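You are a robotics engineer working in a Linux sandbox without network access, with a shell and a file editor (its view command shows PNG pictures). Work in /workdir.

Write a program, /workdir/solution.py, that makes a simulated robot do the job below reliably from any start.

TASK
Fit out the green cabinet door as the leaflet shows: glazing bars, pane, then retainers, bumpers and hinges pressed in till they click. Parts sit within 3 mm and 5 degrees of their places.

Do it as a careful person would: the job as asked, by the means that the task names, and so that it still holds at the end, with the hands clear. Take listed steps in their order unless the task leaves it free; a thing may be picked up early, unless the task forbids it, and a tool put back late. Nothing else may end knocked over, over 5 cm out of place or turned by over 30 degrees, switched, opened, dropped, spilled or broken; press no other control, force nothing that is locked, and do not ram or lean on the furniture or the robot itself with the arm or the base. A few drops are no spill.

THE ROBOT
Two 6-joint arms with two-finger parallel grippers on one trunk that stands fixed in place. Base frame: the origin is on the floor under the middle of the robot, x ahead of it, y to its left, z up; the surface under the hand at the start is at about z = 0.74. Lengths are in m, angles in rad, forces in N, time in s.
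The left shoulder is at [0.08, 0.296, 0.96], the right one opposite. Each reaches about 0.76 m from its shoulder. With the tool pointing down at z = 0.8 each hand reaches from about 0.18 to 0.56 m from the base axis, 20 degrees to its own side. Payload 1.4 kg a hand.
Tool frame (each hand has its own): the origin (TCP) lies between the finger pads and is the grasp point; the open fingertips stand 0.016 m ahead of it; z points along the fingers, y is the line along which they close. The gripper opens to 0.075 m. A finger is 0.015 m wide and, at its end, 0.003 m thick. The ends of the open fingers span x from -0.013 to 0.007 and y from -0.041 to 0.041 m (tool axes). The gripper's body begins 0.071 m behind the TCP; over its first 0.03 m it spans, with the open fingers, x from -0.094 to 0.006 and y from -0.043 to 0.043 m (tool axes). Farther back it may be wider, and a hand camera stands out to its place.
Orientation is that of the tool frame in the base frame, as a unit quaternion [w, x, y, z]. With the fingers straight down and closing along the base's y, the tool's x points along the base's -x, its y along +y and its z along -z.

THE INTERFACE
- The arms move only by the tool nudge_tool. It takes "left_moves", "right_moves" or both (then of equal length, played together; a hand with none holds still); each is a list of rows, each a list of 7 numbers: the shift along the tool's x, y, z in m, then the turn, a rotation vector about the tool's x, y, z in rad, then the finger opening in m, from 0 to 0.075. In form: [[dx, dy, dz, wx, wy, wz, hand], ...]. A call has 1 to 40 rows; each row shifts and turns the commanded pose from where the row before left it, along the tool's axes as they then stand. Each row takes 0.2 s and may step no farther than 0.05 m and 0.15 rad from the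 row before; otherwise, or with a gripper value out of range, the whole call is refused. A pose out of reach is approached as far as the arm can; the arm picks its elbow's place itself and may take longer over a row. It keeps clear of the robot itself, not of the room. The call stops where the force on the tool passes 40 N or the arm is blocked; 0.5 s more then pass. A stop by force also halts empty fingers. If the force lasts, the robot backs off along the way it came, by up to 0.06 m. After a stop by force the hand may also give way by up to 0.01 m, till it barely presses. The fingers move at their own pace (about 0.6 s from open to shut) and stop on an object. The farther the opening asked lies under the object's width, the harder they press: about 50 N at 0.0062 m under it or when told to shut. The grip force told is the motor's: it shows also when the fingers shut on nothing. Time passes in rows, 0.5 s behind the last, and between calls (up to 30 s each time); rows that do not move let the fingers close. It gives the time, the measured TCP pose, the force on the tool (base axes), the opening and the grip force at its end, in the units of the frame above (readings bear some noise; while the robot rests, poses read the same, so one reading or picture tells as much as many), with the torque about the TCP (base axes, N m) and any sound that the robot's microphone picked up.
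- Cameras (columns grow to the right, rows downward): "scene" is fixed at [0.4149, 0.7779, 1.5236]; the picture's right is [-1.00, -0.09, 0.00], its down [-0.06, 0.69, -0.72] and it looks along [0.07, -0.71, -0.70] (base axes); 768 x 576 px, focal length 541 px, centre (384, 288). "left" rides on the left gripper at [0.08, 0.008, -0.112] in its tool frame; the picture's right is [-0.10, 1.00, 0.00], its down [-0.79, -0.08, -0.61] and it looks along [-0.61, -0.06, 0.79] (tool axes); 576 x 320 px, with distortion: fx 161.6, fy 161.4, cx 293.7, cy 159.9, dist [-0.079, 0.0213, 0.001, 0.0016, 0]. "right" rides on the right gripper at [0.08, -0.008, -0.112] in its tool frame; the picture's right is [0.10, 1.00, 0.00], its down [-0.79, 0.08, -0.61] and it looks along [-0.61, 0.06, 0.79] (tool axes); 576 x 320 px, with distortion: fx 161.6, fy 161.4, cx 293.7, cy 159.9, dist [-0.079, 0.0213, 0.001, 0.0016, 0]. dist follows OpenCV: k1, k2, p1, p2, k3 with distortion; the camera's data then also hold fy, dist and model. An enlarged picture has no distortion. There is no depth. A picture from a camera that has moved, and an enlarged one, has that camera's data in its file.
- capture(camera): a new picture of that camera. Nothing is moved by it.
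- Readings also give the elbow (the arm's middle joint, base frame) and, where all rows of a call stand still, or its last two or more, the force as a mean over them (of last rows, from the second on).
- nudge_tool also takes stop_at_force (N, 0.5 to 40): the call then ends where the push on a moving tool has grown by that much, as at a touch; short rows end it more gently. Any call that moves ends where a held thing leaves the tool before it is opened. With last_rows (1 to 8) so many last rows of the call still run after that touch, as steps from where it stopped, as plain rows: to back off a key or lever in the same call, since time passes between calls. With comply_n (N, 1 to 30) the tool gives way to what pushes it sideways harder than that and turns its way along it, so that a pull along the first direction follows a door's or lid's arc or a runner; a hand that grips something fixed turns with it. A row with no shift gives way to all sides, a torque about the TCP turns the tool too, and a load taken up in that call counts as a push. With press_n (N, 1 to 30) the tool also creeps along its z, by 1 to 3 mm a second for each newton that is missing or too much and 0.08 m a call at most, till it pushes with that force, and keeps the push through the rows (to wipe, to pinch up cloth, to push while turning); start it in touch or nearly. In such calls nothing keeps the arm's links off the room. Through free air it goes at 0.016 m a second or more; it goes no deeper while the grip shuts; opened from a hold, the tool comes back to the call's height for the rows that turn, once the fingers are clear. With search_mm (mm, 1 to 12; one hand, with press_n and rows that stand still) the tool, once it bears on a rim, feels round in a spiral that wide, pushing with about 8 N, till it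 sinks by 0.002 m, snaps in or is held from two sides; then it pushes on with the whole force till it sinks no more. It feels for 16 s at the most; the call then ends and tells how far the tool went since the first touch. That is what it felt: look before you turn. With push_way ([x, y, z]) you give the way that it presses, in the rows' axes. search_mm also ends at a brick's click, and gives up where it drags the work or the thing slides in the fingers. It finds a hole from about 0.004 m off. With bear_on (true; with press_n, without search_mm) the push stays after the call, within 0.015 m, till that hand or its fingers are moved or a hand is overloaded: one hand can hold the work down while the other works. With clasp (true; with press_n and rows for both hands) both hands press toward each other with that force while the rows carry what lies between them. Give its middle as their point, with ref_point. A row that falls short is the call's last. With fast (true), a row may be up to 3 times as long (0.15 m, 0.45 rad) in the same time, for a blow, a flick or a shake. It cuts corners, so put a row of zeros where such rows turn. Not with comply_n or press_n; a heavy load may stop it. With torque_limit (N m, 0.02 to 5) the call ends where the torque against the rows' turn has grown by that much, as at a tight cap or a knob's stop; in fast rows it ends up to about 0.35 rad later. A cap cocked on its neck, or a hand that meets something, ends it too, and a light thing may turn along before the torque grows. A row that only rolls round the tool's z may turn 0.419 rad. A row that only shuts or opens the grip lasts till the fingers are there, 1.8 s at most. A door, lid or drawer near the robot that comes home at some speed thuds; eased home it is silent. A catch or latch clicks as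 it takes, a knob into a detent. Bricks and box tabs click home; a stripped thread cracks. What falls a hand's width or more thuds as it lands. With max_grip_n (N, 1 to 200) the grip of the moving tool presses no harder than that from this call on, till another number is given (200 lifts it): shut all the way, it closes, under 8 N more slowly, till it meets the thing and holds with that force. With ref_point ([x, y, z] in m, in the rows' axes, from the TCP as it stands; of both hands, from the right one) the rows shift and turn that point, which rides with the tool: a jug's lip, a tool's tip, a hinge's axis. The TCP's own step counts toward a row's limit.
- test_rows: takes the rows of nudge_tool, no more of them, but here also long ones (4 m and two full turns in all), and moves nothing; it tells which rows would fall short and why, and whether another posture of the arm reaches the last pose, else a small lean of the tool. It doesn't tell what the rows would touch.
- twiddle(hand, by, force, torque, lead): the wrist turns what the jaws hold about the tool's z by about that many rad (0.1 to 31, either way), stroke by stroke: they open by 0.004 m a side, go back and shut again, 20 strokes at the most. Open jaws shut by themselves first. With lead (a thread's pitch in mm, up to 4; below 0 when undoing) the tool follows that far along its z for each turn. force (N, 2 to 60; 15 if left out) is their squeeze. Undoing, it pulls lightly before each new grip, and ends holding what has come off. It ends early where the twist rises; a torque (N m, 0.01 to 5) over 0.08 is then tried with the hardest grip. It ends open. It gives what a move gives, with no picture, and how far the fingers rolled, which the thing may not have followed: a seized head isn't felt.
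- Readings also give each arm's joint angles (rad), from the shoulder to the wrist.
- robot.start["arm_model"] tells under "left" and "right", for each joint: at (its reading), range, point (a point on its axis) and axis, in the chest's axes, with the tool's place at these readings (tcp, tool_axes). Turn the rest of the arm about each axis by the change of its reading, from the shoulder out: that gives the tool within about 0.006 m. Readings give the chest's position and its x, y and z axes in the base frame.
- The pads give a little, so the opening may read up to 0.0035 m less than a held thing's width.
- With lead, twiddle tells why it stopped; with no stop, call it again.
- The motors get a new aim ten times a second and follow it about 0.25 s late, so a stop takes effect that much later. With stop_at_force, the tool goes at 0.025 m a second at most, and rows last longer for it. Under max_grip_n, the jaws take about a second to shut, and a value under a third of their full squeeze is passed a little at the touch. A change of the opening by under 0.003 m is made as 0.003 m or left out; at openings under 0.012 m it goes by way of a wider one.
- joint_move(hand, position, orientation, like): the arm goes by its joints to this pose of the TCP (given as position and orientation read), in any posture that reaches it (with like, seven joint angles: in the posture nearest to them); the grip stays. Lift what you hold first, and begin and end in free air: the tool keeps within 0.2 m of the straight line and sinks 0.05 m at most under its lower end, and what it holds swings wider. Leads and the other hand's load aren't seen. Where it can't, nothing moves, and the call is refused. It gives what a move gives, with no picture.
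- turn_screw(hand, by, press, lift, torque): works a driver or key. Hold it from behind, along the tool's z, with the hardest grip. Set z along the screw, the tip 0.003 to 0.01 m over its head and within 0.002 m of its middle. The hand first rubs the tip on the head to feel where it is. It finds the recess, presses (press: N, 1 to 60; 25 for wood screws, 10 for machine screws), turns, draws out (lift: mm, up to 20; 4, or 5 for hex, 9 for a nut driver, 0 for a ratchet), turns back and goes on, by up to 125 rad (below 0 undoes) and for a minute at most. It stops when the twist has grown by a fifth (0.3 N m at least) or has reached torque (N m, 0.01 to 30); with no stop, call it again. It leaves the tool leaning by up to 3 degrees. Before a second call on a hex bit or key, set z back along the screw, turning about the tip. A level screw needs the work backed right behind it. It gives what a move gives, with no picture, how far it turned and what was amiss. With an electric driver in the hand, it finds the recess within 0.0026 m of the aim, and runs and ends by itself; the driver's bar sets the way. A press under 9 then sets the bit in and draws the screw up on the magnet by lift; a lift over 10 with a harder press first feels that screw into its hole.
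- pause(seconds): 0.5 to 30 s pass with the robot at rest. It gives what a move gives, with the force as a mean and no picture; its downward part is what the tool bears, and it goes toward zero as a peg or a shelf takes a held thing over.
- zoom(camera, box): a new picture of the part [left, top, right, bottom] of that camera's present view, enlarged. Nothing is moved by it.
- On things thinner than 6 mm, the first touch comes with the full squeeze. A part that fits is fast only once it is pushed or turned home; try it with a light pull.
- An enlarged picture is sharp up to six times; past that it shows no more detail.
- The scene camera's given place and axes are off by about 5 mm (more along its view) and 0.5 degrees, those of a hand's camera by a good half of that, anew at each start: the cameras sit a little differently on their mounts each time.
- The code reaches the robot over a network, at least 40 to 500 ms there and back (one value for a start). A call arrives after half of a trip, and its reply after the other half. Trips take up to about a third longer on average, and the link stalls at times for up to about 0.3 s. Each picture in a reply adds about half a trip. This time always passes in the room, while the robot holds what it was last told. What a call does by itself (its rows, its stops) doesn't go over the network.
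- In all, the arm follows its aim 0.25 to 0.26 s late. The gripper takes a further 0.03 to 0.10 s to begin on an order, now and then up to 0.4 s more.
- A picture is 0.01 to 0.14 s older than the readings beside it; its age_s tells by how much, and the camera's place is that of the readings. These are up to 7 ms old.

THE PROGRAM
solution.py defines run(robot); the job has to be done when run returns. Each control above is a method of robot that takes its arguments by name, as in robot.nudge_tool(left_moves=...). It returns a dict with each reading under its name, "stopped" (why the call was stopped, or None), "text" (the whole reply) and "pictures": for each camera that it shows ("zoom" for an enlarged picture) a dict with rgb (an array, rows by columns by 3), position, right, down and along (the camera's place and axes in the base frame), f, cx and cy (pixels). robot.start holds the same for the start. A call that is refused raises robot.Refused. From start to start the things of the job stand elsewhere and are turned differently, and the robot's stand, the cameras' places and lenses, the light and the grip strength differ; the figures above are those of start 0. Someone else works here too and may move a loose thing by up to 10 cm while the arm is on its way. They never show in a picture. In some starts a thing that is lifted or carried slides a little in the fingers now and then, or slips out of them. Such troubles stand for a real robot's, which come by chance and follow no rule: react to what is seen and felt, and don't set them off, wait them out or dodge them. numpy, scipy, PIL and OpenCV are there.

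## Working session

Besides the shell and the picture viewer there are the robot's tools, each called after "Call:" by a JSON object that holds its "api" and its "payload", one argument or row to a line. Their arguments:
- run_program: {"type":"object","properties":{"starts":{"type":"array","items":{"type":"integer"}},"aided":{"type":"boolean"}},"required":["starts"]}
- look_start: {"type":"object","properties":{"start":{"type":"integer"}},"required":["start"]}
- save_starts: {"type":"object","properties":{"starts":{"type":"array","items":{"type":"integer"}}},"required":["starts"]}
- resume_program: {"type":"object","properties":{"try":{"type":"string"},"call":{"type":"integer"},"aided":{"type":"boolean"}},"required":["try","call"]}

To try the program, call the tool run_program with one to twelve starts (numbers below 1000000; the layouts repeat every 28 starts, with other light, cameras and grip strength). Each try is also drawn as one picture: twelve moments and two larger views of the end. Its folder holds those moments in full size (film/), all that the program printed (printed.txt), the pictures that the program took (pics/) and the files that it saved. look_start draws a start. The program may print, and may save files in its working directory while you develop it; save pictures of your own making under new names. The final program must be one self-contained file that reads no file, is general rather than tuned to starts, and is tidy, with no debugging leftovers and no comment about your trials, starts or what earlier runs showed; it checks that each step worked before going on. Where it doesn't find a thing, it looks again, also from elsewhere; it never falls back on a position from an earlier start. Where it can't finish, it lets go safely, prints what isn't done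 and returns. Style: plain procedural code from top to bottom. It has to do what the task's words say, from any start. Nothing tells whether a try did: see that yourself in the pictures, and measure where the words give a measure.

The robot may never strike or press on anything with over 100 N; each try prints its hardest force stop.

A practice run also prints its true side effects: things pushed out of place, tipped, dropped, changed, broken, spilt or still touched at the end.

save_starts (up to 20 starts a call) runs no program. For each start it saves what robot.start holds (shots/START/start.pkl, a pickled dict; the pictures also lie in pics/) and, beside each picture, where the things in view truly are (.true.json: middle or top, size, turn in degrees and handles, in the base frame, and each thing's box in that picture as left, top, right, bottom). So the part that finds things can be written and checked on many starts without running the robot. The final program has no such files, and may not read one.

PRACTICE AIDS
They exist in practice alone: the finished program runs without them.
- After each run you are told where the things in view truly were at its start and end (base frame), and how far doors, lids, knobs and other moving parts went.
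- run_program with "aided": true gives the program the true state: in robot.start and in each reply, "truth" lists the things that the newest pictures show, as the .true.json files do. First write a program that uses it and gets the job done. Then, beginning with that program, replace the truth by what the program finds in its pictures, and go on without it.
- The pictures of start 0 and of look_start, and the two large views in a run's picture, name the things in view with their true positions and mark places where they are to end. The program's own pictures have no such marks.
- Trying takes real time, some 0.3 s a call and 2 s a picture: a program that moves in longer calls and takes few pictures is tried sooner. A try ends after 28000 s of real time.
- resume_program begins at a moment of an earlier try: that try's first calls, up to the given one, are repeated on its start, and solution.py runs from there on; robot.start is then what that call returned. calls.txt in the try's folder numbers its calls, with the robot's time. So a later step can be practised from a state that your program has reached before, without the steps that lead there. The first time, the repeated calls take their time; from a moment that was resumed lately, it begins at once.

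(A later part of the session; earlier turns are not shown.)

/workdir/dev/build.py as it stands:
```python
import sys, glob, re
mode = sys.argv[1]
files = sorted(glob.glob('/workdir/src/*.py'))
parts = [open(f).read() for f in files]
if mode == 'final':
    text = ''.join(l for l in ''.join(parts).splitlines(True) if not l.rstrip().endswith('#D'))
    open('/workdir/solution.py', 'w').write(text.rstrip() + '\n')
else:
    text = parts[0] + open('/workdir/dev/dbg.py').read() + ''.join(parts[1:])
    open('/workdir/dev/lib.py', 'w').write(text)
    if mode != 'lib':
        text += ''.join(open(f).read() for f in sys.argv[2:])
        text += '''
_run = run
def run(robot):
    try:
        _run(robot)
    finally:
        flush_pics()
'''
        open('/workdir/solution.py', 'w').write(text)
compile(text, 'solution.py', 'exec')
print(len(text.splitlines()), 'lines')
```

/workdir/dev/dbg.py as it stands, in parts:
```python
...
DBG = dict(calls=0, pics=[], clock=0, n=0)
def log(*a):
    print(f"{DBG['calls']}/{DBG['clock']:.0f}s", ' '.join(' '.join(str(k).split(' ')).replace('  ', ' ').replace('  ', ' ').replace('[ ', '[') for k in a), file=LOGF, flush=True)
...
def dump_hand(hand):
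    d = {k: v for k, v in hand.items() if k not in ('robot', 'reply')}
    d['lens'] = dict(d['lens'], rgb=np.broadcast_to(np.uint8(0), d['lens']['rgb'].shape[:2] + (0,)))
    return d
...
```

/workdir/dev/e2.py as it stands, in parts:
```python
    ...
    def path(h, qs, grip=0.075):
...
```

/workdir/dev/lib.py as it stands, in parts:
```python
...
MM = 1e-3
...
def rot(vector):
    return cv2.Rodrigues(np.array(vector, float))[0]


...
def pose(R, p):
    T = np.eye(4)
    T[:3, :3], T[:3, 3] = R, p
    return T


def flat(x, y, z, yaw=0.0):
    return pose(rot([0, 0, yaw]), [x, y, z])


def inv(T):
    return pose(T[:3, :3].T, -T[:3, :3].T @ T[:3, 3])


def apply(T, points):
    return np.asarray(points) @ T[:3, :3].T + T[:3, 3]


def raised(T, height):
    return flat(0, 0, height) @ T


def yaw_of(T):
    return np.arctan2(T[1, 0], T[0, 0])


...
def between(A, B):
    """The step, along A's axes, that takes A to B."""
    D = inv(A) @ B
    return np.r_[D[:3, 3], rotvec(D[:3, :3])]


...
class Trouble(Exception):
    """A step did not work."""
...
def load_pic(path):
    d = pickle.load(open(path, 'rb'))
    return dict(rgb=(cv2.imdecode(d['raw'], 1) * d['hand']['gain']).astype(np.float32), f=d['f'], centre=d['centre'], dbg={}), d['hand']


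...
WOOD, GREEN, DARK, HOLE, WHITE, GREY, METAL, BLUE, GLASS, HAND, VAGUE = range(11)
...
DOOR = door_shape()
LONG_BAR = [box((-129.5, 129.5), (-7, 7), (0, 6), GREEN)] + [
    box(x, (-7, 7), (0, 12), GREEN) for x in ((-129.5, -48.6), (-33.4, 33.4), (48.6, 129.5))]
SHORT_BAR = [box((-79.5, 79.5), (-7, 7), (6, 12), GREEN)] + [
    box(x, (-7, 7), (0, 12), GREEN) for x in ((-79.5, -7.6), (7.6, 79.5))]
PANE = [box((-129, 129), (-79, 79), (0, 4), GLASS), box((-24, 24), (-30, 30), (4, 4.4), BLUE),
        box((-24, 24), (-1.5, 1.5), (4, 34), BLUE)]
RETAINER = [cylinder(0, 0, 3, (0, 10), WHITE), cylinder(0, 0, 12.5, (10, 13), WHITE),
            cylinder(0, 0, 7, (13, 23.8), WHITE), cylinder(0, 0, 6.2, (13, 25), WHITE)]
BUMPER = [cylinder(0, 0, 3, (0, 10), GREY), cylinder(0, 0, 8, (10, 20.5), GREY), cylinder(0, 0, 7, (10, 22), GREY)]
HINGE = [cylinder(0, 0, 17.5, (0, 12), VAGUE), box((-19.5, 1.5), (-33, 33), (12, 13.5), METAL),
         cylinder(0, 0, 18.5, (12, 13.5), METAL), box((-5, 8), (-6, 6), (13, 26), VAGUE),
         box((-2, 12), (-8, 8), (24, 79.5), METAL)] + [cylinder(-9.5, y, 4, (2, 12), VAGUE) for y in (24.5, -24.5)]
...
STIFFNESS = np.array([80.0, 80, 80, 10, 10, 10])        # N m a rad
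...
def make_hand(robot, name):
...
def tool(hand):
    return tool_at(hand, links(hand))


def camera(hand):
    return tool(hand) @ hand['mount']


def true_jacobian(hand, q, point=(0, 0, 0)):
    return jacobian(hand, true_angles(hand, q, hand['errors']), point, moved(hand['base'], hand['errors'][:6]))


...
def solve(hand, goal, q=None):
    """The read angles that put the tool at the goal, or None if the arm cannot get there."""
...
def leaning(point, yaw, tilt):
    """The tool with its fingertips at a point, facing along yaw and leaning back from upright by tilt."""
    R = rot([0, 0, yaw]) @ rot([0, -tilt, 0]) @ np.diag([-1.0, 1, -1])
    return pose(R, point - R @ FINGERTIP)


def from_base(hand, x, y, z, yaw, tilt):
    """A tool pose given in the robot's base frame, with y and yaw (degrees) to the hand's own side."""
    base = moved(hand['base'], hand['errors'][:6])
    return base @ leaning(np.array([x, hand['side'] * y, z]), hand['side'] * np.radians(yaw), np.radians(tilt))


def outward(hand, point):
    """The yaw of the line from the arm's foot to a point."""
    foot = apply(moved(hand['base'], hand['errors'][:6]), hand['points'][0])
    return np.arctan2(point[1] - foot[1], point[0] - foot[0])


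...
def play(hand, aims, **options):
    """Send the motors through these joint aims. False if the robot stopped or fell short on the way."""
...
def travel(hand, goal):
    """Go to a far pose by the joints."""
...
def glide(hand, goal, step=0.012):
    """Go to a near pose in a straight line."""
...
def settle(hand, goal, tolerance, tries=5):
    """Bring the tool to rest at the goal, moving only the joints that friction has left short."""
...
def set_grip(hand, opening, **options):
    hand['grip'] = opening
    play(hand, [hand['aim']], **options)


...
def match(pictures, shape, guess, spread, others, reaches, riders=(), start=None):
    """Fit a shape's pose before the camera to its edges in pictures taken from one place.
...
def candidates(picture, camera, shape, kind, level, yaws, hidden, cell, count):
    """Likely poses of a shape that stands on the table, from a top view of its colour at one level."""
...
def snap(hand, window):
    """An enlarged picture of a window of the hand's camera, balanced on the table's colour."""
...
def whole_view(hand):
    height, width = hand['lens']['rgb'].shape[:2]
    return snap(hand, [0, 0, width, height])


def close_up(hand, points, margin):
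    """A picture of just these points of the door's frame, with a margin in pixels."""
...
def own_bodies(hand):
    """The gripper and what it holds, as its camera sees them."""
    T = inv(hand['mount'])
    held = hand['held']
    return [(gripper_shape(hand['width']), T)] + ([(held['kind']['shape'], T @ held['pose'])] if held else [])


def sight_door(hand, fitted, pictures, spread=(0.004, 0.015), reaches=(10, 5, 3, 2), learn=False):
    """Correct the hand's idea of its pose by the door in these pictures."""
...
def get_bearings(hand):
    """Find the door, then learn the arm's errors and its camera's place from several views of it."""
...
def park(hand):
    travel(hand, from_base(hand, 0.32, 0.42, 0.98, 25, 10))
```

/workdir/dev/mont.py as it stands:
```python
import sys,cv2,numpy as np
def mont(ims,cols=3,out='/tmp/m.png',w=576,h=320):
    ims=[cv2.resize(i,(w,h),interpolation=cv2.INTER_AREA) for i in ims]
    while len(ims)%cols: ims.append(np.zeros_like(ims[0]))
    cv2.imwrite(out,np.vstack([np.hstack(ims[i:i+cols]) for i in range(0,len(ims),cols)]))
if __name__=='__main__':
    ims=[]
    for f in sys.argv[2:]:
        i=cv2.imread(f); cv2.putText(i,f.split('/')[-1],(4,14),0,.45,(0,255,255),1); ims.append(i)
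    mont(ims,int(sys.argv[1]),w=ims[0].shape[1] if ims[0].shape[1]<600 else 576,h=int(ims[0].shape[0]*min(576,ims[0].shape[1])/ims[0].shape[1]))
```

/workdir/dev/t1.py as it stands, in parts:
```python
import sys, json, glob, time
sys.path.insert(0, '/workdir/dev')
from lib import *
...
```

```bash
cd /workdir; python3 dev/t1.py 'glass retainer' 'stem bumper' 'cup hinge' 'clear pane' | awk '{ if ($6+0>0.45 || $5=="score" && $6>0.45) print }' | cut -c1-150 | grep -E "^(0|18) "
```

```text
0 50 glass retainer score 0.82 share 1.00 n 43 pos [-39.7 464.3   6. ] err [0.3 4.3] cand [-1.3 -1.3] yaw 0.6 -108.0 t 0.2
0 50 glass retainer score 0.81 share 1.00 n 46 pos [-155.4  451.1    5.9] err [-1.4  4.1] cand [-1.5 -0.2] yaw 4.7 -108.0 t 0.2
0 50 glass retainer score 0.79 share 1.00 n 47 pos [-90.2 480.6   5.9] err [-0.2  4.6] cand [-0.7 -1.7] yaw 5.1 -108.0 t 0.2
0 50 glass retainer score 0.78 share 1.00 n 44 pos [-139.8  497.7    5.9] err [-0.8  4.7] cand [-1.2 -0.8] yaw 5.8 -108.0 t 0.2
0 50 glass retainer score 0.51 share 0.35 n 13 pos [ 46.1 457.3   6. ] err [86.1 -2.7] cand [-1.1 -0.3] yaw -0.0 -108.0 t 0.2
0 52 glass retainer score 0.91 share 1.00 n 50 pos [-40.6 464.9   5.9] err [-0.6  4.9] cand [-1.1 -1.7] yaw 7.6 -108.0 t 0.1
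0 52 glass retainer score 0.69 share 1.00 n 42 pos [-90.5 481.5   5.9] err [-0.5  5.5] cand [-1.3 -2.2] yaw 7.5 -108.0 t 0.1
0 52 glass retainer score 0.67 share 0.57 n 26 pos [121.1 477.1   6.1] err [161.1  17.1] cand [-6.8 -3.9] yaw -0.0 -108.0 t 0.1
0 52 glass retainer score 0.63 share 0.54 n 20 pos [ 98.7 298.7   6. ] err [ 138.7 -161.3] cand [-2.4  0.5] yaw 0.0 -108.0 t 0.1
0 52 glass retainer score 0.62 share 0.46 n 19 pos [ 45.1 431.5   6. ] err [ 85.1 -28.5] cand [-4.8 -0.3] yaw 0.0 -108.0 t 0.1
0 50 stem bumper score 0.84 share 1.00 n 46 pos [-56.8 417.    6. ] err [-1.8  2. ] cand [-2.1 -0.1] yaw 0.0 -108.0 t 0.1
0 50 stem bumper score 0.82 share 0.98 n 42 pos [-105.9  433.6    5.9] err [-0.9  2.6] cand [-1.  -0.7] yaw 0.1 -108.0 t 0.1
0 50 stem bumper score 0.46 share 0.21 n 5 pos [ 42.2 695.3   6.1] err [ 97.2 280.3] cand [-5.1 -4.4] yaw 0.0 -108.0 t 0.1
0 52 stem bumper score 0.88 share 1.00 n 43 pos [-56.6 418.1   5.9] err [-1.6  3.1] cand [-1.1 -0.9] yaw 3.8 -108.0 t 0.1
0 52 stem bumper score 0.70 share 0.36 n 14 pos [112.5 336.4   6. ] err [167.5 -78.6] cand [-0.3 -1.1] yaw -0.0 -108.0 t 0.1
0 52 stem bumper score 0.62 share 0.00 n 0 pos [ 216.6 -107.6    6.2] err [ 271.6 -522.6] cand [-12.3   6.8] yaw 0.0 -108.0 t 0.1
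0 52 stem bumper score 0.59 share 0.00 n 0 pos [233.3 -35.1   6.1] err [ 288.3 -450.1] cand [-11.1   0.3] yaw -0.0 -108.0 t 0.1
0 52 stem bumper score 0.54 share 1.00 n 21 pos [-106.5  434.6    6. ] err [-1.5  3.6] cand [0.8 0.6] yaw 0.0 -108.0 t 0.1
0 50 cup hinge score 0.90 share 1.00 n 6 pos [ 56.5 451.2   0. ] err [-0.5  3.2] cand [-1.5 -0.3] yaw -1.1 -95.0 t 0.6
0 50 cup hinge score 0.56 share 0.00 n 0 pos [ 87.1 708.9  -0. ] err [ 30.1 260.9] cand [0. 0.] yaw -60.0 -95.0 t 0.6
0 50 cup hinge score 0.50 share 0.00 n 0 pos [ 63.1 710.9  -0. ] err [  6.1 262.9] cand [0. 0.] yaw 96.0 -95.0 t 0.6
0 52 cup hinge score 0.91 share 1.00 n 16 pos [ 57.6 451.7  -0. ] err [0.6 3.7] cand [-1.3  1.5] yaw -5.2 -95.0 t 0.6
0 52 cup hinge score 0.90 share 1.00 n 15 pos [118.6 311.6  -0. ] err [-1.4  3.6] cand [-0.3  1.6] yaw -24.5 -116.0 t 0.6
0 52 cup hinge score 0.63 share 0.00 n 0 pos [220.3 713.2  -0. ] err [163.3 265.2] cand [0. 0.] yaw 84.0 -95.0 t 0.6
0 52 cup hinge score 0.54 share 0.00 n 0 pos [216.3 -86.8   0. ] err [  96.3 -394.8] cand [ 0. -0.] yaw -12.0 -116.0 t 0.6
0 52 cup hinge score 0.53 share 0.00 n 0 pos [ 188.3 -140.8    0. ] err [  68.3 -448.8] cand [ 0. -0.] yaw 168.0 -116.0 t 0.6
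0 25 clear pane score 0.83 share 0.99 n 337 pos [   5.  -346.8    0.5] err [-2.  -5.8] cand [0.4 0.7] yaw 156.2 -24.0 t 0.4
18 49 glass retainer score 0.89 share 1.00 n 37 pos [-10.  441.    5.9] err [-2.  3.] cand [-1.7 -0.7] yaw 0.2 -104.0 t 0.0
18 49 glass retainer score 0.88 share 1.00 n 42 pos [-122.6  419.7    5.9] err [-1.6  3.7] cand [-1.2 -1.4] yaw 4.9 -104.0 t 0.0
18 49 glass retainer score 0.85 share 1.00 n 43 pos [-59.4 454.4   6. ] err [-0.4  4.4] cand [-2.3 -2. ] yaw 2.5 -104.0 t 0.0
18 49 glass retainer score 0.83 share 1.00 n 42 pos [-110.5  466.6    5.9] err [-1.5  4.6] cand [-1.2 -0.3] yaw 5.0 -104.0 t 0.0
18 49 glass retainer score 0.62 share 0.56 n 20 pos [ 91.4 697.6   6.1] err [ 99.4 259.6] cand [-3.1 -3.3] yaw 0.0 -104.0 t 0.0
18 51 glass retainer score 0.94 share 1.00 n 48 pos [ -9.4 442.7   5.9] err [-1.4  4.7] cand [-0.4 -0.3] yaw 6.7 -104.0 t 0.0
18 51 glass retainer score 0.91 share 1.00 n 49 pos [-59.5 455.5   5.9] err [-0.5  5.5] cand [-0.3 -1.1] yaw 7.6 -104.0 t 0.0
18 51 glass retainer score 0.76 share 0.38 n 14 pos [137.  301.8   6. ] err [ 145.  -136.2] cand [-4.7 -7.4] yaw 0.0 -104.0 t 0.0
18 51 glass retainer score 0.67 share 0.51 n 18 pos [140.2 332.    6. ] err [ 148.2 -106. ] cand [-1.9  0.5] yaw -0.0 -104.0 t 0.0
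18 51 glass retainer score 0.63 share 0.45 n 17 pos [ 60.8 326.    6. ] err [  68.8 -112. ] cand [-4.5  0.4] yaw 0.0 -104.0 t 0.0
18 49 stem bumper score 0.85 share 1.00 n 44 pos [-22.1 393.9   6. ] err [-2.1  2.9] cand [-1.6  0.4] yaw -0.0 -104.0 t 0.0
18 49 stem bumper score 0.85 share 0.98 n 42 pos [-72.4 406.5   5.9] err [-2.4  3.5] cand [-1.3 -0.2] yaw 0.0 -104.0 t 0.0
18 49 stem bumper score 0.50 share 0.42 n 16 pos [ 93.2 692.6   6.1] err [113.2 301.6] cand [-9.  -4.2] yaw 0.0 -104.0 t 0.0
18 49 stem bumper score 0.49 share 0.49 n 17 pos [ 99.2 698.4   5.9] err [119.2 307.4] cand [3.  5.9] yaw 0.0 -104.0 t 0.0
18 51 stem bumper score 0.94 share 1.00 n 46 pos [-71.9 408.    5.9] err [-1.9  5. ] cand [0.2 0.5] yaw -5.6 -104.0 t 0.1
18 51 stem bumper score 0.90 share 0.97 n 38 pos [-21.5 395.3   5.9] err [-1.5  4.3] cand [-0.3 -0.8] yaw 2.3 -104.0 t 0.1
18 51 stem bumper score 0.72 share 0.00 n 0 pos [235.9 224.2   6.1] err [ 255.9 -166.8] cand [-5.7  4.2] yaw -0.0 -104.0 t 0.1
18 51 stem bumper score 0.71 share 0.00 n 0 pos [204.1 185.8   6. ] err [ 224.1 -205.2] cand [6.1 4.6] yaw -0.0 -104.0 t 0.1
18 51 stem bumper score 0.66 share 0.14 n 6 pos [204.5 -14.4   6. ] err [ 224.5 -405.4] cand [-0.3  0.8] yaw 0.0 -104.0 t 0.1
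18 49 cup hinge score 0.47 share 0.00 n 0 pos [ 96.3 714.3   0. ] err [-57.7 408.3] cand [-0. -0.] yaw 120.0 -100.0 t 0.5
18 51 cup hinge score 0.89 share 0.92 n 11 pos [150.2 310.4  -0. ] err [-3.8  4.4] cand [-1.9  0. ] yaw -10.7 -100.0 t 0.6
18 51 cup hinge score 0.88 share 0.74 n 28 pos [ 72.6 305.7  -0.1] err [-2.4  4.7] cand [-0.4 -1.3] yaw 3.6 -86.0 t 0.6
18 51 cup hinge score 0.60 share 0.00 n 0 pos [232.2 710.4   0. ] err [ 78.2 404.4] cand [-0.  0.] yaw 84.0 -100.0 t 0.6
18 51 cup hinge score 0.59 share 0.00 n 0 pos [214.2  74.4   0. ] err [  60.2 -231.6] cand [-0. -0.] yaw 0.0 -100.0 t 0.6
18 51 cup hinge score 0.54 share 0.00 n 0 pos [214.2  14.4   0. ] err [  60.2 -291.6] cand [-0. -0.] yaw 0.0 -100.0 t 0.6
18 24 clear pane score 0.79 share 0.99 n 373 pos [  60.2 -329.8    0.8] err [-0.8 -3.8] cand [ 2.8 -1.1] yaw 20.7 21.0 t 0.4
```

```bash
cd /workdir; cat > src/f_pick.py <<'EOF'
# ---------------------------------------------------------------- finding and picking up

def part_kind(name, shape, colour, level, rest, yaws, grip, width, opening):
    """level: the height of its coloured face; rest: the height at which it waits; grip: where the fingertips go."""
    return dict(name=name, shape=shape, colour=colour, level=level * MM, rest=rest * MM, yaws=np.radians(yaws),
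                grip=np.array(grip) * MM, width=width * MM, opening=opening * MM,
                corners=np.vstack([solid['corners'] for solid in shape]))


KINDS = {kind['name']: kind for kind in (
    part_kind('long bar', LONG_BAR, GREEN, 12, 0, range(0, 180, 3), (-15, 0, 2), 14, 24),
    part_kind('short bar', SHORT_BAR, GREEN, 12, 0, range(0, 180, 4), (-24, 0, 2), 14, 24),
    part_kind('pane', PANE, BLUE, 4, 0, range(0, 180, 10), (0, 0, 9), 3, 24),
    part_kind('retainer', RETAINER, WHITE, 20, 6, [0], (-1, 0, 14.5), 14, 26),
    part_kind('bumper', BUMPER, GREY, 24, 6, [0], (-1, 0, 11.5), 16, 28),
    part_kind('hinge', HINGE, METAL, 13.5, 0, range(0, 360, 12), (4, 0, 45), 16, 30))}
CARRY = 0.1
SURVEY_VIEWS = ((0.38, 0.3, 0.97, 0, 8), (0.48, 0.3, 0.97, 0, 18), (0.52, 0.38, 0.97, 10, 22), (0.44, 0.16, 0.98, -20, 15))


def surroundings(hand, fitted):
    """The gripper, the door and the parts fitted to it, as the camera sees them."""
    T = inv(camera(hand))
    return own_bodies(hand) + [(DOOR, T)] + [(shape, T @ place) for shape, place in fitted]


def facing(hand, kind, place):
    """The same place of a part, with its x as near to the arm's own direction as its symmetry allows."""
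    yaw, out = yaw_of(place), outward(hand, place[:3, 3])
    if len(kind['yaws']) == 1:
        yaw = out
    elif kind['name'] != 'hinge' and np.cos(yaw - out) < 0:
        yaw += np.pi
    return flat(*place[:3, 3], yaw)


def sight_part(hand, kind, guess, pictures, fitted, reaches):
    """Where a resting part is, if it is near the guess."""
    eye = camera(hand)
    spread = [0.008, 0.008, 0.002, 0.005, 0.005, 0.1 if len(kind['yaws']) > 1 else 1e-4]
    fit = match(pictures, kind['shape'], inv(eye) @ guess, spread, surroundings(hand, fitted), reaches)
    log('  part', round(fit['share'], 2), fit['count'], (eye @ fit['pose'])[:3, 3] * 1e3, between(guess, eye @ fit['pose']) * 1e3)  #D
    return eye @ fit['pose'] if fit['share'] > 0.7 and fit['count'] >= 10 else None


def find(hand, kind, fitted):
    """The place of the nearest loose part of this kind."""
    for view in SURVEY_VIEWS:
        travel(hand, from_base(hand, *view))
        height, width = hand['lens']['rgb'].shape[:2]
        picture = snap(hand, [width / 4, 0, 3 * width / 4, height / 2])
        found = []
        for place, score in candidates(picture, camera(hand), kind['shape'], kind['colour'], kind['level'], kind['yaws'],
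                                       own_bodies(hand), 0.002, 6):
            taken = [other for _, other in fitted if np.linalg.norm(other[:2, 3] - place[:2, 3]) < 0.02]
            if score > 0.7 and not taken and (abs(place[0, 3]) > 0.13 or abs(place[1, 3]) > 0.18):
                place = sight_part(hand, kind, raised(place, kind['rest']), [picture], fitted, (8, 5, 3, 2))
                found += [] if place is None else [place]
        if found:
            return found[0] if kind['colour'] == GREEN else min(found, key=lambda place: place[0, 3])
    raise Trouble('no %s was found' % kind['name'])


def grasp_of(kind, place, tilt):
    return leaning(apply(place, kind['grip']), yaw_of(place), tilt)


def choose_tilt(hand, kind, places):
    """The least lean of the tool with which the arm reaches the part at all these places, with some to spare."""
    for tilt in np.radians(range(26, 66, 2)):
        grasps = [raised(grasp_of(kind, place, tilt), height) for place in places for height in (0, CARRY)]
        if all(solve(hand, grasp, hand['at']) is not None for grasp in grasps):
            return tilt + np.radians(3)
    raise Trouble('the %s is out of reach' % kind['name'])


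def sight_held(hand, pictures, fitted, reaches=(12, 8, 5, 3, 2)):
    """Correct the hand's idea of how the part sits in its fingers."""
    held = hand['held']
    hand['held'] = None
    others = surroundings(hand, fitted)
    hand['held'] = held
    spread = [0.004, 0.001, 0.003, 0.015, 0.05, 0.015 if len(held['kind']['yaws']) > 1 else 1e-4]
    fit = match(pictures, held['kind']['shape'], inv(hand['mount']) @ held['pose'], spread, others, reaches)
    log('  held', round(fit['share'], 2), fit['count'], between(held['pose'], hand['mount'] @ fit['pose']) * 1e3)  #D
    if fit['share'] < 0.5:
        return False
    held['pose'] = hand['mount'] @ fit['pose']
    return True


def held_pose(hand):
    return tool(hand) @ hand['held']['pose']


def holding_at(hand, place):
    """The tool's pose that puts the held part at this place."""
    return place @ inv(hand['held']['pose'])


def pick(hand, kind, target, fitted):
    """Find a part and lift it, in a grip with which it can be set on the target."""
    place = facing(hand, kind, find(hand, kind, fitted))
    tilt = choose_tilt(hand, kind, [place, target])
    log('PICK', kind['name'], place[:3, 3] * 1e3, 'yaw', round(np.degrees(yaw_of(place))), 'tilt', round(np.degrees(tilt)))  #D
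    hand['grip'] = kind['opening']
    travel(hand, raised(grasp_of(kind, place, tilt), CARRY))
    for height, reaches in ((0.035 + (kind['name'] == 'hinge') * 0.02, (20, 12, 8, 5, 3)), (0.006, (12, 8, 5, 3))):
        glide(hand, raised(grasp_of(kind, place, tilt), height))
        place = sight_part(hand, kind, place, [close_up(hand, apply(place, kind['corners']), 12)], fitted, reaches)
        if place is None:
            raise Trouble('the %s is no longer where it was' % kind['name'])
        place = flat(*place[:3, 3], yaw_of(place))
    grasp = grasp_of(kind, place, tilt)
    glide(hand, grasp)
    settle(hand, grasp, 0.0015, 3)
    local = inv(tool(hand)) @ place
    set_grip(hand, 0.0)
    log('  width', hand['width'], hand['reply'][hand['name'] + '_grip_force'], local[:3, 3] * 1e3)  #D
    if abs(hand['width'] - kind['width'] + 0.001) > 0.003:
        raise Trouble('the fingers missed the %s' % kind['name'])
    pitch = np.arctan2(local[0, 2], local[2, 2])
    hand['held'] = dict(kind=kind, pose=pose(rot([0, pitch, 0]), local[:3, 3] * [1, 0, 1]))
    glide(hand, raised(grasp, 0.03))
    glide(hand, raised(grasp, CARRY), 0.02)
    sight_held(hand, [close_up(hand, apply(held_pose(hand), kind['corners']), 12)], fitted)


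EOF
cat >> dev/dbg.py <<'EOF'
def checkpoint(tag, *state):
    pickle.dump((DBG['calls'], [dump_hand(s) if isinstance(s, dict) and 'robot' in s else s for s in state]), open(f'ck_{tag}.pkl', 'wb'))
    log('CHECKPOINT', tag, DBG['calls'])
def restore(robot, path):
    DBG['calls'], state = pickle.load(open(path, 'rb'))
    for s in state:
        if isinstance(s, dict) and 'mount' in s:
            s['robot'] = robot
            if s['held']: s['held']['kind'] = KINDS[s['held']['kind']['name']]
    return state
def true_part(name, near):
    things = [t for t in DBG.get('truth', []) if name.split()[-1] in t['name']]
    if not things: return None
    t = min(things, key=lambda t: np.linalg.norm(np.array(t['centre']) - [0.535, -0.05, 0.74] - near))
    return (np.array(t['centre']) - [0.535, -0.05, 0.74]) * 1e3, t['yaw'], t['tilt']
EOF
cat > dev/e7.py <<'EOF'
def bear(hand, goal, point, force, lead):
    q = solve(hand, goal)
    return q + lead + true_jacobian(hand, q, point).T @ np.r_[force, 0, 0, 0] / STIFFNESS

def naive(hand, kind, target, fitted, entry, press):
    pick(hand, kind, target, fitted)
    travel(hand, holding_at(hand, raised(target, CARRY)))
    for h in (entry + 0.02, entry + 0.004):
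        glide(hand, holding_at(hand, raised(target, h)))
        settle(hand, holding_at(hand, raised(target, h)), 0.0008, 3)
        pics = [whole_view(hand), close_up(hand, apply(held_pose(hand), kind['corners']), 15)]
        sight_door(hand, fitted, pics); sight_held(hand, pics[1:], fitted)
        log('  at', between(target, held_pose(hand)) * 1e3, 'truth', true_part(kind['name'], target[:3, 3]))
    settle(hand, holding_at(hand, raised(target, h)), 0.0006, 5)
    log('  at', between(target, held_pose(hand)) * 1e3)
    for h in np.arange(entry + 0.002, -0.003, -0.003):
        glide(hand, holding_at(hand, raised(target, h)))
        log('  down', round(h * 1e3), between(target, held_pose(hand)) * 1e3, hand['force'])
    lead = hand['aim'] - solve(hand, holding_at(hand, raised(target, h)))
    for f in press:
        n = hand['clicks']
        play(hand, [bear(hand, holding_at(hand, target), hand['held']['pose'][:3, 3], [0, 0, -f], lead)] * 2)
        log('  press', f, between(target, held_pose(hand)) * 1e3, hand['force'])
        if hand['clicks'] > n: break
    play(hand, [bear(hand, tool(hand), hand['held']['pose'][:3, 3], [0, 0, -k * f], 0 * lead) for k in (0.6, 0.3, 0, 0)])
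    close_up(hand, apply(held_pose(hand), kind['corners']), 15)
    log('  at', between(target, held_pose(hand)) * 1e3, 'truth', true_part(kind['name'], target[:3, 3]))
    set_grip(hand, kind['opening']); hand['held'] = None
    glide(hand, raised(tool(hand), 0.04)); close_up(hand, apply(target, kind['corners']), 15)
    log('  truth', true_part(kind['name'], target[:3, 3]))
    glide(hand, raised(tool(hand), 0.06), 0.02)
    fitted.append((kind['shape'], target))

def run(robot):
    left, right = make_hand(robot, 'left'), make_hand(robot, 'right')
    park(right); get_bearings(left); fitted = []
    log(robot.zoom(camera='left', box=[250, 0, 340, 200])['pictures']['zoom']['rgb'].shape); DBG['calls'] += 1
    checkpoint('cal', left, right)
    def attempt(*a):
        try: naive(left, *a)
        except Trouble as e:
            log('TROUBLE', e); set_grip(left, 0.03); left['held'] = None; glide(left, raised(tool(left), 0.08))
    attempt(KINDS['long bar'], flat(0, 0, 0.005, -np.pi / 2), fitted, 0.017, [3])
    attempt(KINDS['retainer'], facing(left, KINDS['retainer'], flat(0, 0.137, 0.012)), fitted, 0.010, [4, 8, 12, 16, 20, 25])
    attempt(KINDS['bumper'], facing(left, KINDS['bumper'], flat(-0.105, 0.155, 0.012)), fitted, 0.010, [4, 8, 12, 16, 20, 25])
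    attempt(KINDS['hinge'], flat(0.108, 0.110, 0.010), fitted, 0.012, [4, 8, 12, 16, 20, 25])
EOF
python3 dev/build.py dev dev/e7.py
```

```text
955 lines
```

Call:
{"api": "run_program", "payload": {
  "starts": [0,13],
  "aided": true
}}

```text
start 0: the program ran to its end; ended at 188 s after 140 calls; force stops 0; side effects: none; picture: runs/009_start0/film.png
truly, at the start (base frame, m): long glazing bar middle [0.542, 0.179, 0.746], turned -3.0 degrees; short glazing bar middle [0.529, 0.218, 0.746], turned -91.0 degrees; short glazing bar middle [0.45, 0.289, 0.746], turned -86.0 degrees; clear pane middle [0.542, -0.391, 0.757], turned -24.0 degrees; glass retainer middle [0.396, 0.443, 0.758], turned -108.0 degrees; glass retainer middle [0.445, 0.426, 0.758], turned -108.0 degrees; glass retainer middle [0.495, 0.41, 0.758], turned -108.0 degrees; glass retainer middle [0.381, 0.397, 0.758], turned -108.0 degrees; stem bumper middle [0.43, 0.381, 0.757], turned -108.0 degrees; stem bumper middle [0.48, 0.365, 0.757], turned -108.0 degrees; cup hinge middle [0.655, 0.258, 0.78], turned -116.0 degrees; cup hinge middle [0.592, 0.398, 0.78], turned -95.0 degrees; fittings block middle [0.438, 0.404, 0.748], turned -108.0 degrees; green door frame middle [0.535, -0.05, 0.751], turned -90.0 degrees
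truly, at the end (base frame, m): long glazing bar middle [0.537, -0.046, 0.765], turned -90.0 degrees; short glazing bar middle [0.529, 0.218, 0.746], turned -91.0 degrees; short glazing bar middle [0.45, 0.289, 0.746], turned -86.0 degrees; clear pane middle [0.542, -0.391, 0.757], turned -24.0 degrees; glass retainer middle [0.396, 0.443, 0.758], turned -108.0 degrees; glass retainer middle [0.445, 0.426, 0.758], turned -108.0 degrees; glass retainer middle [0.495, 0.41, 0.758], turned -108.0 degrees; glass retainer middle [0.381, 0.398, 0.758], turned -108.0 degrees; stem bumper middle [0.43, 0.381, 0.757], turned -108.0 degrees; stem bumper middle [0.48, 0.365, 0.757], turned -108.0 degrees; cup hinge middle [0.655, 0.258, 0.78], turned -116.0 degrees; cup hinge middle [0.642, 0.06, 0.79], turned -89.0 degrees; green door frame middle [0.535, -0.05, 0.751], turned -90.0 degrees; leaflet middle [0.864, -0.099, 0.873], turned -103.0 degrees; fittings block middle [0.438, 0.404, 0.748], turned -108.0 degrees

start 13: the program ran to its end; ended at 163 s after 103 calls; force stops 0; side effects: none; picture: runs/009_start13/film.png
truly, at the start (base frame, m): long glazing bar middle [0.564, 0.176, 0.746], turned 3.0 degrees; short glazing bar middle [0.381, 0.236, 0.746], turned -81.0 degrees; short glazing bar middle [0.502, 0.288, 0.746], turned -85.0 degrees; clear pane middle [0.504, -0.356, 0.757], turned 5.0 degrees; glass retainer middle [0.394, 0.434, 0.758], turned -112.0 degrees; glass retainer middle [0.442, 0.415, 0.758], turned -112.0 degrees; glass retainer middle [0.49, 0.396, 0.758], turned -112.0 degrees; glass retainer middle [0.376, 0.389, 0.758], turned -112.0 degrees; stem bumper middle [0.424, 0.37, 0.757], turned -112.0 degrees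; stem bumper middle [0.473, 0.351, 0.757], turned -112.0 degrees; cup hinge middle [0.745, 0.23, 0.78], turned -113.0 degrees; cup hinge middle [0.632, 0.32, 0.78], turned -110.0 degrees; fittings block middle [0.433, 0.392, 0.748], turned -112.0 degrees; green door frame middle [0.535, -0.05, 0.751], turned -90.0 degrees
truly, at the end (base frame, m): long glazing bar middle [0.503, 0.199, 0.746], turned 4.0 degrees; short glazing bar middle [0.381, 0.236, 0.746], turned -81.0 degrees; short glazing bar middle [0.502, 0.288, 0.746], turned -85.0 degrees; clear pane middle [0.504, -0.356, 0.757], turned 5.0 degrees; glass retainer middle [0.394, 0.434, 0.758], turned -112.0 degrees; glass retainer middle [0.442, 0.415, 0.758], turned -112.0 degrees; glass retainer middle [0.49, 0.396, 0.758], turned -112.0 degrees; glass retainer middle [0.376, 0.389, 0.758], turned -112.0 degrees; stem bumper middle [0.424, 0.37, 0.757], turned -112.0 degrees; stem bumper middle [0.473, 0.351, 0.757], turned -112.0 degrees; cup hinge middle [0.745, 0.23, 0.78], turned -113.0 degrees; cup hinge middle [0.642, 0.06, 0.79], turned -90.0 degrees; green door frame middle [0.535, -0.05, 0.751], turned -90.0 degrees; leaflet middle [0.847, -0.15, 0.873], turned -107.0 degrees; fittings block middle [0.433, 0.392, 0.748], turned -112.0 degrees
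```

```bash
cd /workdir; for s in 0 13; do echo == $s; sed -n '/CHECKPOINT/,$p' runs/009_start$s/log.txt | cut -c1-220; done; grep -B1 CHECKPOINT runs/009_start0/log.txt
```

```text
== 0
24/29s CHECKPOINT cal 24
28/37s  part 0.9 352 [7. 232.2 -2. ] [1.4 0.7 -2. 0.7 -0.2 8.5]
28/37s  part 0.81 287 [-19. 233.5 -1.5] [3.4 1.5 -1.5 1. 0.1 8.3]
28/37s  part 0.77 288 [30.1 231.3 -1.5] [4.3 1.8 -1.5 1. 0.2 7.8]
28/37s PICK long bar [7. 232.2 -2. ] yaw -3 tilt 45
31/45s  part 0.77 208 [12. 229.2 -3.1] [5.1 -2.8 -1.1 -0.9 -3.7 5.2]
33/47s  part 0.97 280 [7.8 229.3 -0. ] [-4.2 0. 3.1 0.1 -1.4 -1.6]
34/48s  settled 0 [-0.2 -0.2 -0.9 -0.7 0.6 -1.5]
35/49s  width 0.0131 50.4 [-2.4 -0.2 28. ]
38/52s  held 0.42 53 [1. -0.3 0.6 -0.4 -1.8 4.4]
43/62s  settled 2 [-1.1 0.1 -0.5 -0.4 2.3 -1.9]
45/62s  door 0.84 2253 [-0. 0.6 -0.5 2.5 1.9 -3.6]
45/62s  held 0.8 169 [1.6 -0.3 0.4 -0.5 -1.4 6.7]
45/62s  at [0.9 0.8 37.4 -0.1 1.4 5. ] truth (array([1., 3., 49.]), -90.0, 0)
49/67s  settled 2 [0.1 -0.7 1.9 -1.3 -0.7 -0.2]
51/67s  door 0.81 2134 [0.8 -0. 0.5 -0.9 -1.1 -1.3]
51/67s  held 0.78 159 [0.4 0. -0.1 2.7 -0.1 0.3]
51/67s  at [-0.2 0.7 19.5 3.2 0.3 -0.7] truth (array([1., 5., 32.]), -90.0, 0)
56/73s  settled 4 [-0.3 -0.3 -1. -2.1 -1.7 1. ]
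56/73s  at [-0.3 0.2 22. -1.7 2.1 -1. ]
57/74s  down 19 [-0.2 0.6 21.1 1.7 0.5 -1. ] [4.6 -0.7 0.3]
58/75s  down 16 [-0.5 -0.4 17.2 -0.6 -0. 2.4] [-0.6 0.4 1.7]
59/76s  down 13 [-0. 0.9 14.3 1.7 0.5 -1. ] [-11.7 5. 1.5]
60/77s  down 10 [0. 1.2 14.4 1. -0.2 4.2] [8. -2.9 3.6]
61/78s  down 7 [0. 1.2 13.5 1.6 -0.5 4.2] [1.3 0.4 4.3]
62/80s  down 4 [0.1 1.5 13.1 5. -1.7 4.4] [10.2 -3.4 4.7]
63/81s  down 1 [0. 1.5 12.6 3.9 -1.1 4.4] [-9.5 3.8 5.4]
64/82s  down -2 [0.1 1.5 12.1 4.8 -1.6 4.4] [-7.6 2.5 7.1]
65/83s  press 3 [-0.3 1.3 12.1 4.6 0.2 5.1] [1.6 -0.4 8.8]
67/85s  at [0.2 2.1 13.3 7.4 -1.7 4.8] truth (array([2., 4., 25.]), -90.0, 1)
70/88s  truth (array([2., 4., 25.]), -90.0, 1)
73/95s  part 1.0 40 [-40.8 464.3 5.8] [2.3 0.7 -0.2 -0. 0. 0. ]
73/95s  part 1.0 42 [-90.5 480.8 5.7] [0.5 1.2 -0.3 -0. -0. 0. ]
73/95s  part 1.0 50 [-140.3 497.5 5.5] [0.8 -0. -0.5 -0. 0. -0. ]
73/95s  part 1.0 44 [-155.5 451.6 5.8] [1.6 0. -0.2 -0.1 0. 0. ]
73/95s PICK retainer [-155.5 451.6 5.8] yaw 18 tilt 29
76/101s  part 0.88 130 [-155.7 449.  7. ] [-0.9 -2.4 1.1 0.3 1.7 0. ]
78/103s  part 0.79 126 [-155.4 449.9 7.8] [0.6 0.7 0.8 4.8 -0.1 -0. ]
81/106s  settled 2 [-0.2 0.1 0.3 -1. -0.9 0.6]
82/108s  width 0.0225 49.8 [12.1 0.1 28.3]
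82/108s TROUBLE the fingers missed the retainer
86/114s  part 1.0 45 [-57.5 417.4 5.8] [-0.4 0.4 -0.2 0. -0.1 0. ]
86/114s  part 0.97 33 [-106.6 434.1 5.9] [0.5 1.1 -0.1 0.1 -0. 0. ]
86/114s PICK bumper [-106.6 434.1 5.9] yaw 13 tilt 29
89/120s  part 0.51 58 [-105.2 432.8 5. ] [1.1 -1.6 -0.9 0. -0.1 -0. ]
89/120s TROUBLE the bumper is no longer where it was
93/127s  part 0.0 0 [55.6 452.7 0.2] [2.4 -0.8 0.2 0. 0. -6.1]
95/130s  part 1.0 21 [118.8 311.1 -0. ] [2. -1. -0. 0.4 0. -19.4]
95/130s  part 1.0 24 [57.4 451.3 -0.1] [1.9 -1.5 -0.1 0.6 -0.1 -84.5]
95/130s PICK hinge [57.4 451.3 -0.1] yaw -5 tilt 47
98/136s  part 0.92 80 [57.7 450.7 -1. ] [0.4 -0.6 -0.9 1.2 0.5 -15.3]
100/139s  part 1.0 63 [57.9 450.1 -1.1] [0.3 -0.6 -0.1 1. 0.8 -5. ]
102/141s  settled 1 [0.5 -0.1 -0.1 1.5 -3. -2.1]
103/142s  width 0.0175 49.8 [41.3 0.1 43.8]
106/145s  held 1.0 67 [1. -0.3 -2.9 -2.1 -6.3 1.4]
111/154s  settled 2 [2. -1.9 4.5 -2.8 -7.9 1.1]
113/154s  door 0.67 579 [-1.1 -0.3 1.3 1.2 5. -6.2]
113/154s  held 1.0 58 [0.3 -0. -0.1 0.2 0.4 -0.3]
113/154s  at [-3.7 1.7 28.6 4.2 13.3 -7.6] truth (array([102., 112., 78.]), -90.0, 0)
115/157s  settled 1 [0.2 0. 0.9 1.5 -0.3 0.3]
117/157s  door 0.58 535 [0.6 0.6 -0.9 -3.6 -4.2 -1.6]
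117/157s  held 1.0 63 [-0.5 -0. 0.2 -0.1 3.2 -0.1]
117/157s  at [0.1 0.2 14.4 -5.3 -0.7 -2. ] truth (array([105., 110., 64.]), -90.0, 1)
122/162s  settled 4 [1. -2.7 -0.5 -6.2 -11.1 -3.6]
122/162s  at [-1.7 3.1 16.4 6.2 11.1 3.6]
123/164s  down 14 [-3.4 3.2 10.7 5.4 14.8 1.9] [1.2 -1.4 1.1]
124/165s  down 11 [-2.1 2.6 10.3 3. 9.7 1.8] [-4.5 3.3 1.9]
125/166s  down 8 [-0.9 2.2 10.1 1.4 3.9 2.6] [-8.1 4.8 3.7]
126/167s  down 5 [-0.7 2.1 10.2 0.9 2.9 2.6] [-2.5 1.4 3.4]
127/168s  down 2 [1.3 1.3 5.3 -1.8 -4.3 3.1] [2.7 -1.3 3.2]
128/169s  down -1 [1.4 0.6 0.8 -2.5 -8.5 2.7] [3.1 -1.4 1.8]
129/170s  press 4 [0.3 1. -0.9 -0.4 -4.2 2.5] [-1.4 0.9 5.4]
130/171s  press 8 [-0.8 1.4 -2.8 2.8 2. 0.2] [-6.1 2.2 8.7]
131/173s  !! stopped in row 2 (left hand): the arm was blocked; the commanded pose is now the measured one ['stops so far: 1', 'stopped in row 2 (left hand): the arm was blocked; the commanded pose is now the measured on
131/173s  press 12 [3. 0.2 0.7 -1. -11.2 1. ] [2.7 -0.8 0.6]
132/175s  !! stopped in row 5 (left hand): the arm was blocked; the commanded pose is now the measured one ['heard: snap', 'stops so far: 2', 'stopped in row 5 (left hand): the arm was blocked; the commanded pose is now 
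132/175s  press 16 [4. 0.4 -1.6 -0.2 -16.4 1.3] [0.9 -1.3 1.6]
133/178s  !! stopped in row 6 (left hand): the arm was blocked; the commanded pose is now the measured one ['stops so far: 3', 'stopped in row 6 (left hand): the arm was blocked; the commanded pose is now the measured on
133/178s  press 20 [4.5 0.9 -1.8 -2.6 -27.6 2.1] [-3.8 2.3 1.8]
134/180s  !! stopped in row 7 (left hand): the arm was blocked; the commanded pose is now the measured one ['stops so far: 4', 'stopped in row 7 (left hand): the arm was blocked; the commanded pose is now the measured on
134/180s  press 25 [4.4 1.2 -2. -3.2 -35.3 1.8] [-10.7 5.6 1.1]
135/183s  !! None ['stops so far: 4']
136/183s  at [4. 1.2 -1.9 -3.2 -33.5 1.1] truth (array([107., 110., 50.]), -89.0, 0)
137/184s  !! None ['stops so far: 4']
138/186s  !! None ['stops so far: 4']
139/186s  truth (array([107., 110., 50.]), -89.0, 0)
140/188s  !! None ['stops so far: 4']
== 13
23/35s CHECKPOINT cal 23
27/43s  part 0.96 355 [27.5 227.6 -2. ] [-0.3 -2.1 -2. -1.1 -0. 6.1]
27/43s  part 0.73 285 [2.2 226.4 -1.5] [-1.6 -1.3 -1.5 -1. -0. 5.9]
27/43s  part 0.77 284 [49. 229.1 -1.4] [-2.8 -2.5 -1.4 -1. -0.3 6.1]
27/43s PICK long bar [27.5 227.6 -2. ] yaw 3 tilt 39
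30/50s  part 0.0 0 [27.5 227.6 -2. ] [-0. 0. -0. 0. 0. -0.]
30/50s TROUBLE the long bar is no longer where it was
34/58s  part 1.0 42 [-161.9 441.4 5.8] [1. 0.3 -0.2 -0.1 0.1 0. ]
34/58s  part 1.0 42 [-46.2 448.3 5.7] [0.7 1.1 -0.3 -0. 0. 0. ]
34/58s  part 1.0 42 [-95.2 467.5 5.6] [1.7 0.4 -0.4 0. -0. -0. ]
34/58s  part 1.0 48 [-144. 486.9 5.6] [0.9 1.8 -0.4 -0. 0. -0. ]
34/58s  part 0.94 16 [76.8 354.2 6.2] [3.7 -0.9 0.2 0. 0. 0. ]
34/58s PICK retainer [-161.9 441.4 5.8] yaw 17 tilt 29
37/65s  part 0.87 117 [-164. 440.8 6.6] [-2.2 0.1 0.9 0.2 1.3 0. ]
39/67s  part 0.74 115 [-163. 441.  6.8] [1.1 -0.1 0.1 3.8 0.6 -0. ]
43/72s  settled 2 [-1.5 -0.3 0.5 -3.5 4.5 -0.2]
44/74s  width 0.0226 56.8 [13.4 0.1 27.5]
44/74s TROUBLE the fingers missed the retainer
48/82s  part 0.98 46 [-66.1 403.2 5.8] [-0.2 -0.1 -0.2 0. -0.1 0. ]
48/82s  part 0.95 35 [-114.1 422.5 5.7] [-0.2 -0.8 -0.3 0. -0.1 0. ]
48/82s PICK bumper [-114.1 422.5 5.7] yaw 12 tilt 29
51/88s  part 0.54 62 [-113.2 421.7 4.8] [0.7 -1. -1. -0. -0. 0. ]
51/88s TROUBLE the bumper is no longer where it was
57/99s  part 0.95 20 [96.2 371.1 -0. ] [1.6 0.9 -0. 0.1 -0. 48.2]
57/99s  part 0.0 0 [206.3 282.9 -0. ] [-0. -0. -0. 0. -0. -0.]
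57/99s PICK hinge [96.2 371.1 -0. ] yaw -21 tilt 45
60/105s  part 0.95 76 [97.2 372. -0.9] [0.6 1.3 -0.8 0.1 0.5 13.7]
62/108s  part 0.98 64 [97.5 371.4 -1.2] [0.5 -0.5 -0.3 0.8 0.9 -2.3]
63/109s  settled 0 [-1. 0. -1. 0.1 5.9 -2.7]
64/111s  width 0.0173 56.7 [42.3 -0.5 44.3]
67/114s  held 1.0 64 [0.5 -0.5 0.7 -5.2 13.3 -0.1]
72/124s  settled 2 [0.4 -0.4 0.8 -0.9 -2.5 -0.7]
74/124s  door 0.66 543 [-1.5 -1.1 1.8 0.9 6.7 2.3]
74/124s  held 1.0 56 [1.2 0. -3.1 -0.3 -20.2 -2.5]
74/124s  at [-1.4 -0.6 29.8 1.5 -10.9 0.5] truth (array([104., 109., 79.]), -90.0, 2)
78/130s  settled 2 [1.3 -0.6 1.6 -2.4 -4.9 0.2]
80/130s  door 0.53 546 [2.1 -0.1 -0.2 -4.9 -5.9 -5.3]
80/130s  held 1.0 63 [-0.3 0. 0.2 -1.5 3.8 -1.2]
80/130s  at [0.5 0.3 14.4 -4. 2.8 -6.7] truth (array([104., 111., 63.]), -90.0, 1)
85/136s  settled 4 [0.1 -1.3 1.4 -1.6 -2.4 -1.1]
85/136s  at [-0.3 1.4 14.5 1.6 2.4 1.1]
86/137s  down 14 [0.7 0.4 13. -1.9 -1.6 2.2] [-2.4 1.7 0.7]
87/138s  down 11 [1.9 -0.3 8.9 -3.7 -10.7 0.8] [-13.6 6.8 0.1]
88/140s  down 8 [1.7 -0.3 8.7 -4. -9.8 0.2] [-14.6 7. 0.6]
89/141s  down 5 [2. -0.4 7.4 -3. -8.7 0.5] [-11.1 6. 0.9]
90/142s  down 2 [2.1 -0.4 4.6 -3.4 -9.5 0.5] [2.4 -1.5 1.1]
91/144s  down -1 [2.6 -0.6 3. -3.9 -10.8 0.6] [3.6 -1.2 2.3]
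92/145s  press 4 [1.4 -0. 0.8 -0.2 -3.2 0.6] [-7.4 4. 4.5]
93/146s  press 8 [0.4 -0.2 -0.8 -0. 1.9 -1.2] [1.3 0.6 8.8]
94/147s  press 12 [-1.6 0.5 -3.6 3.8 12.4 -1.4] [-6. 2.9 14.3]
95/149s  !! stopped in row 2 (left hand): the arm was blocked; the commanded pose is now the measured one ['stops so far: 1', 'stopped in row 2 (left hand): the arm was blocked; the commanded pose is now the measured one
95/149s  press 16 [3.2 -0.5 2.4 -1.8 -8.3 2.2] [-0.7 1. 2. ]
96/152s  !! stopped in row 6 (left hand): the arm was blocked; the commanded pose is now the measured one ['heard: snap', 'stops so far: 2', 'stopped in row 6 (left hand): the arm was blocked; the commanded pose is now t
96/152s  press 20 [4.4 -1. 0.3 -9.1 -24.8 1.6] [-8.1 4.2 0.6]
97/154s  !! stopped in row 7 (left hand): the arm was blocked; the commanded pose is now the measured one ['stops so far: 3', 'stopped in row 7 (left hand): the arm was blocked; the commanded pose is now the measured one
97/154s  press 25 [5.3 -0.3 -0. -8.8 -36.2 1.1] [-12.1 9.9 0.2]
98/157s  !! None ['stops so far: 3']
99/157s  at [5. -0.3 0.2 -8.3 -34.2 0.7] truth (array([107., 110., 50.]), -90.0, 0)
100/158s  !! None ['stops so far: 3']
101/160s  !! None ['stops so far: 3']
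102/160s  truth (array([107., 110., 50.]), -90.0, 0)
103/163s  !! None ['stops so far: 3']
23/29s (320, 576, 3)
24/29s CHECKPOINT cal 24
```

```bash
cd /workdir; cat > dev/raw.py <<'EOF'
import sys
sys.path.insert(0, '/workdir/dev')
from lib import *
from mont import mont
# usage: raw.py COLS SCALE run/NNNN ...
cols, k = int(sys.argv[1]), float(sys.argv[2]); ims = []
for a in sys.argv[3:]:
    over = a.endswith('o'); r, n = a.rstrip('o').split('/')
    import glob
    r = glob.glob(f'/workdir/runs/{int(r.split("_")[0]):03d}_start{r.split("_")[1]}')[0]
    if over: im = cv2.resize(cv2.imread(f'{r}/my/{int(n):04d}.jpg'), (int(576 * k), int(320 * k)), interpolation=cv2.INTER_AREA)
    else: im = cv2.resize(np.clip(load_pic(f'{r}/my/{int(n):04d}.pkl')[0]['rgb'], 0, 255).astype(np.uint8)[..., ::-1], (int(576 * k), int(320 * k)), interpolation=cv2.INTER_CUBIC)
    cv2.putText(im, a, (4, 14), 0, .45, (0, 255, 255), 1); ims.append(im)
mont(ims, cols, w=int(576 * k), h=int(320 * k))
EOF
python3 dev/raw.py 3 1.1 9_0/76 9_0/78 9_0/89 9_0/76o 9_0/78o 9_0/89o 9_0/98 9_0/100 9_0/106
```

```text
(no output)
```

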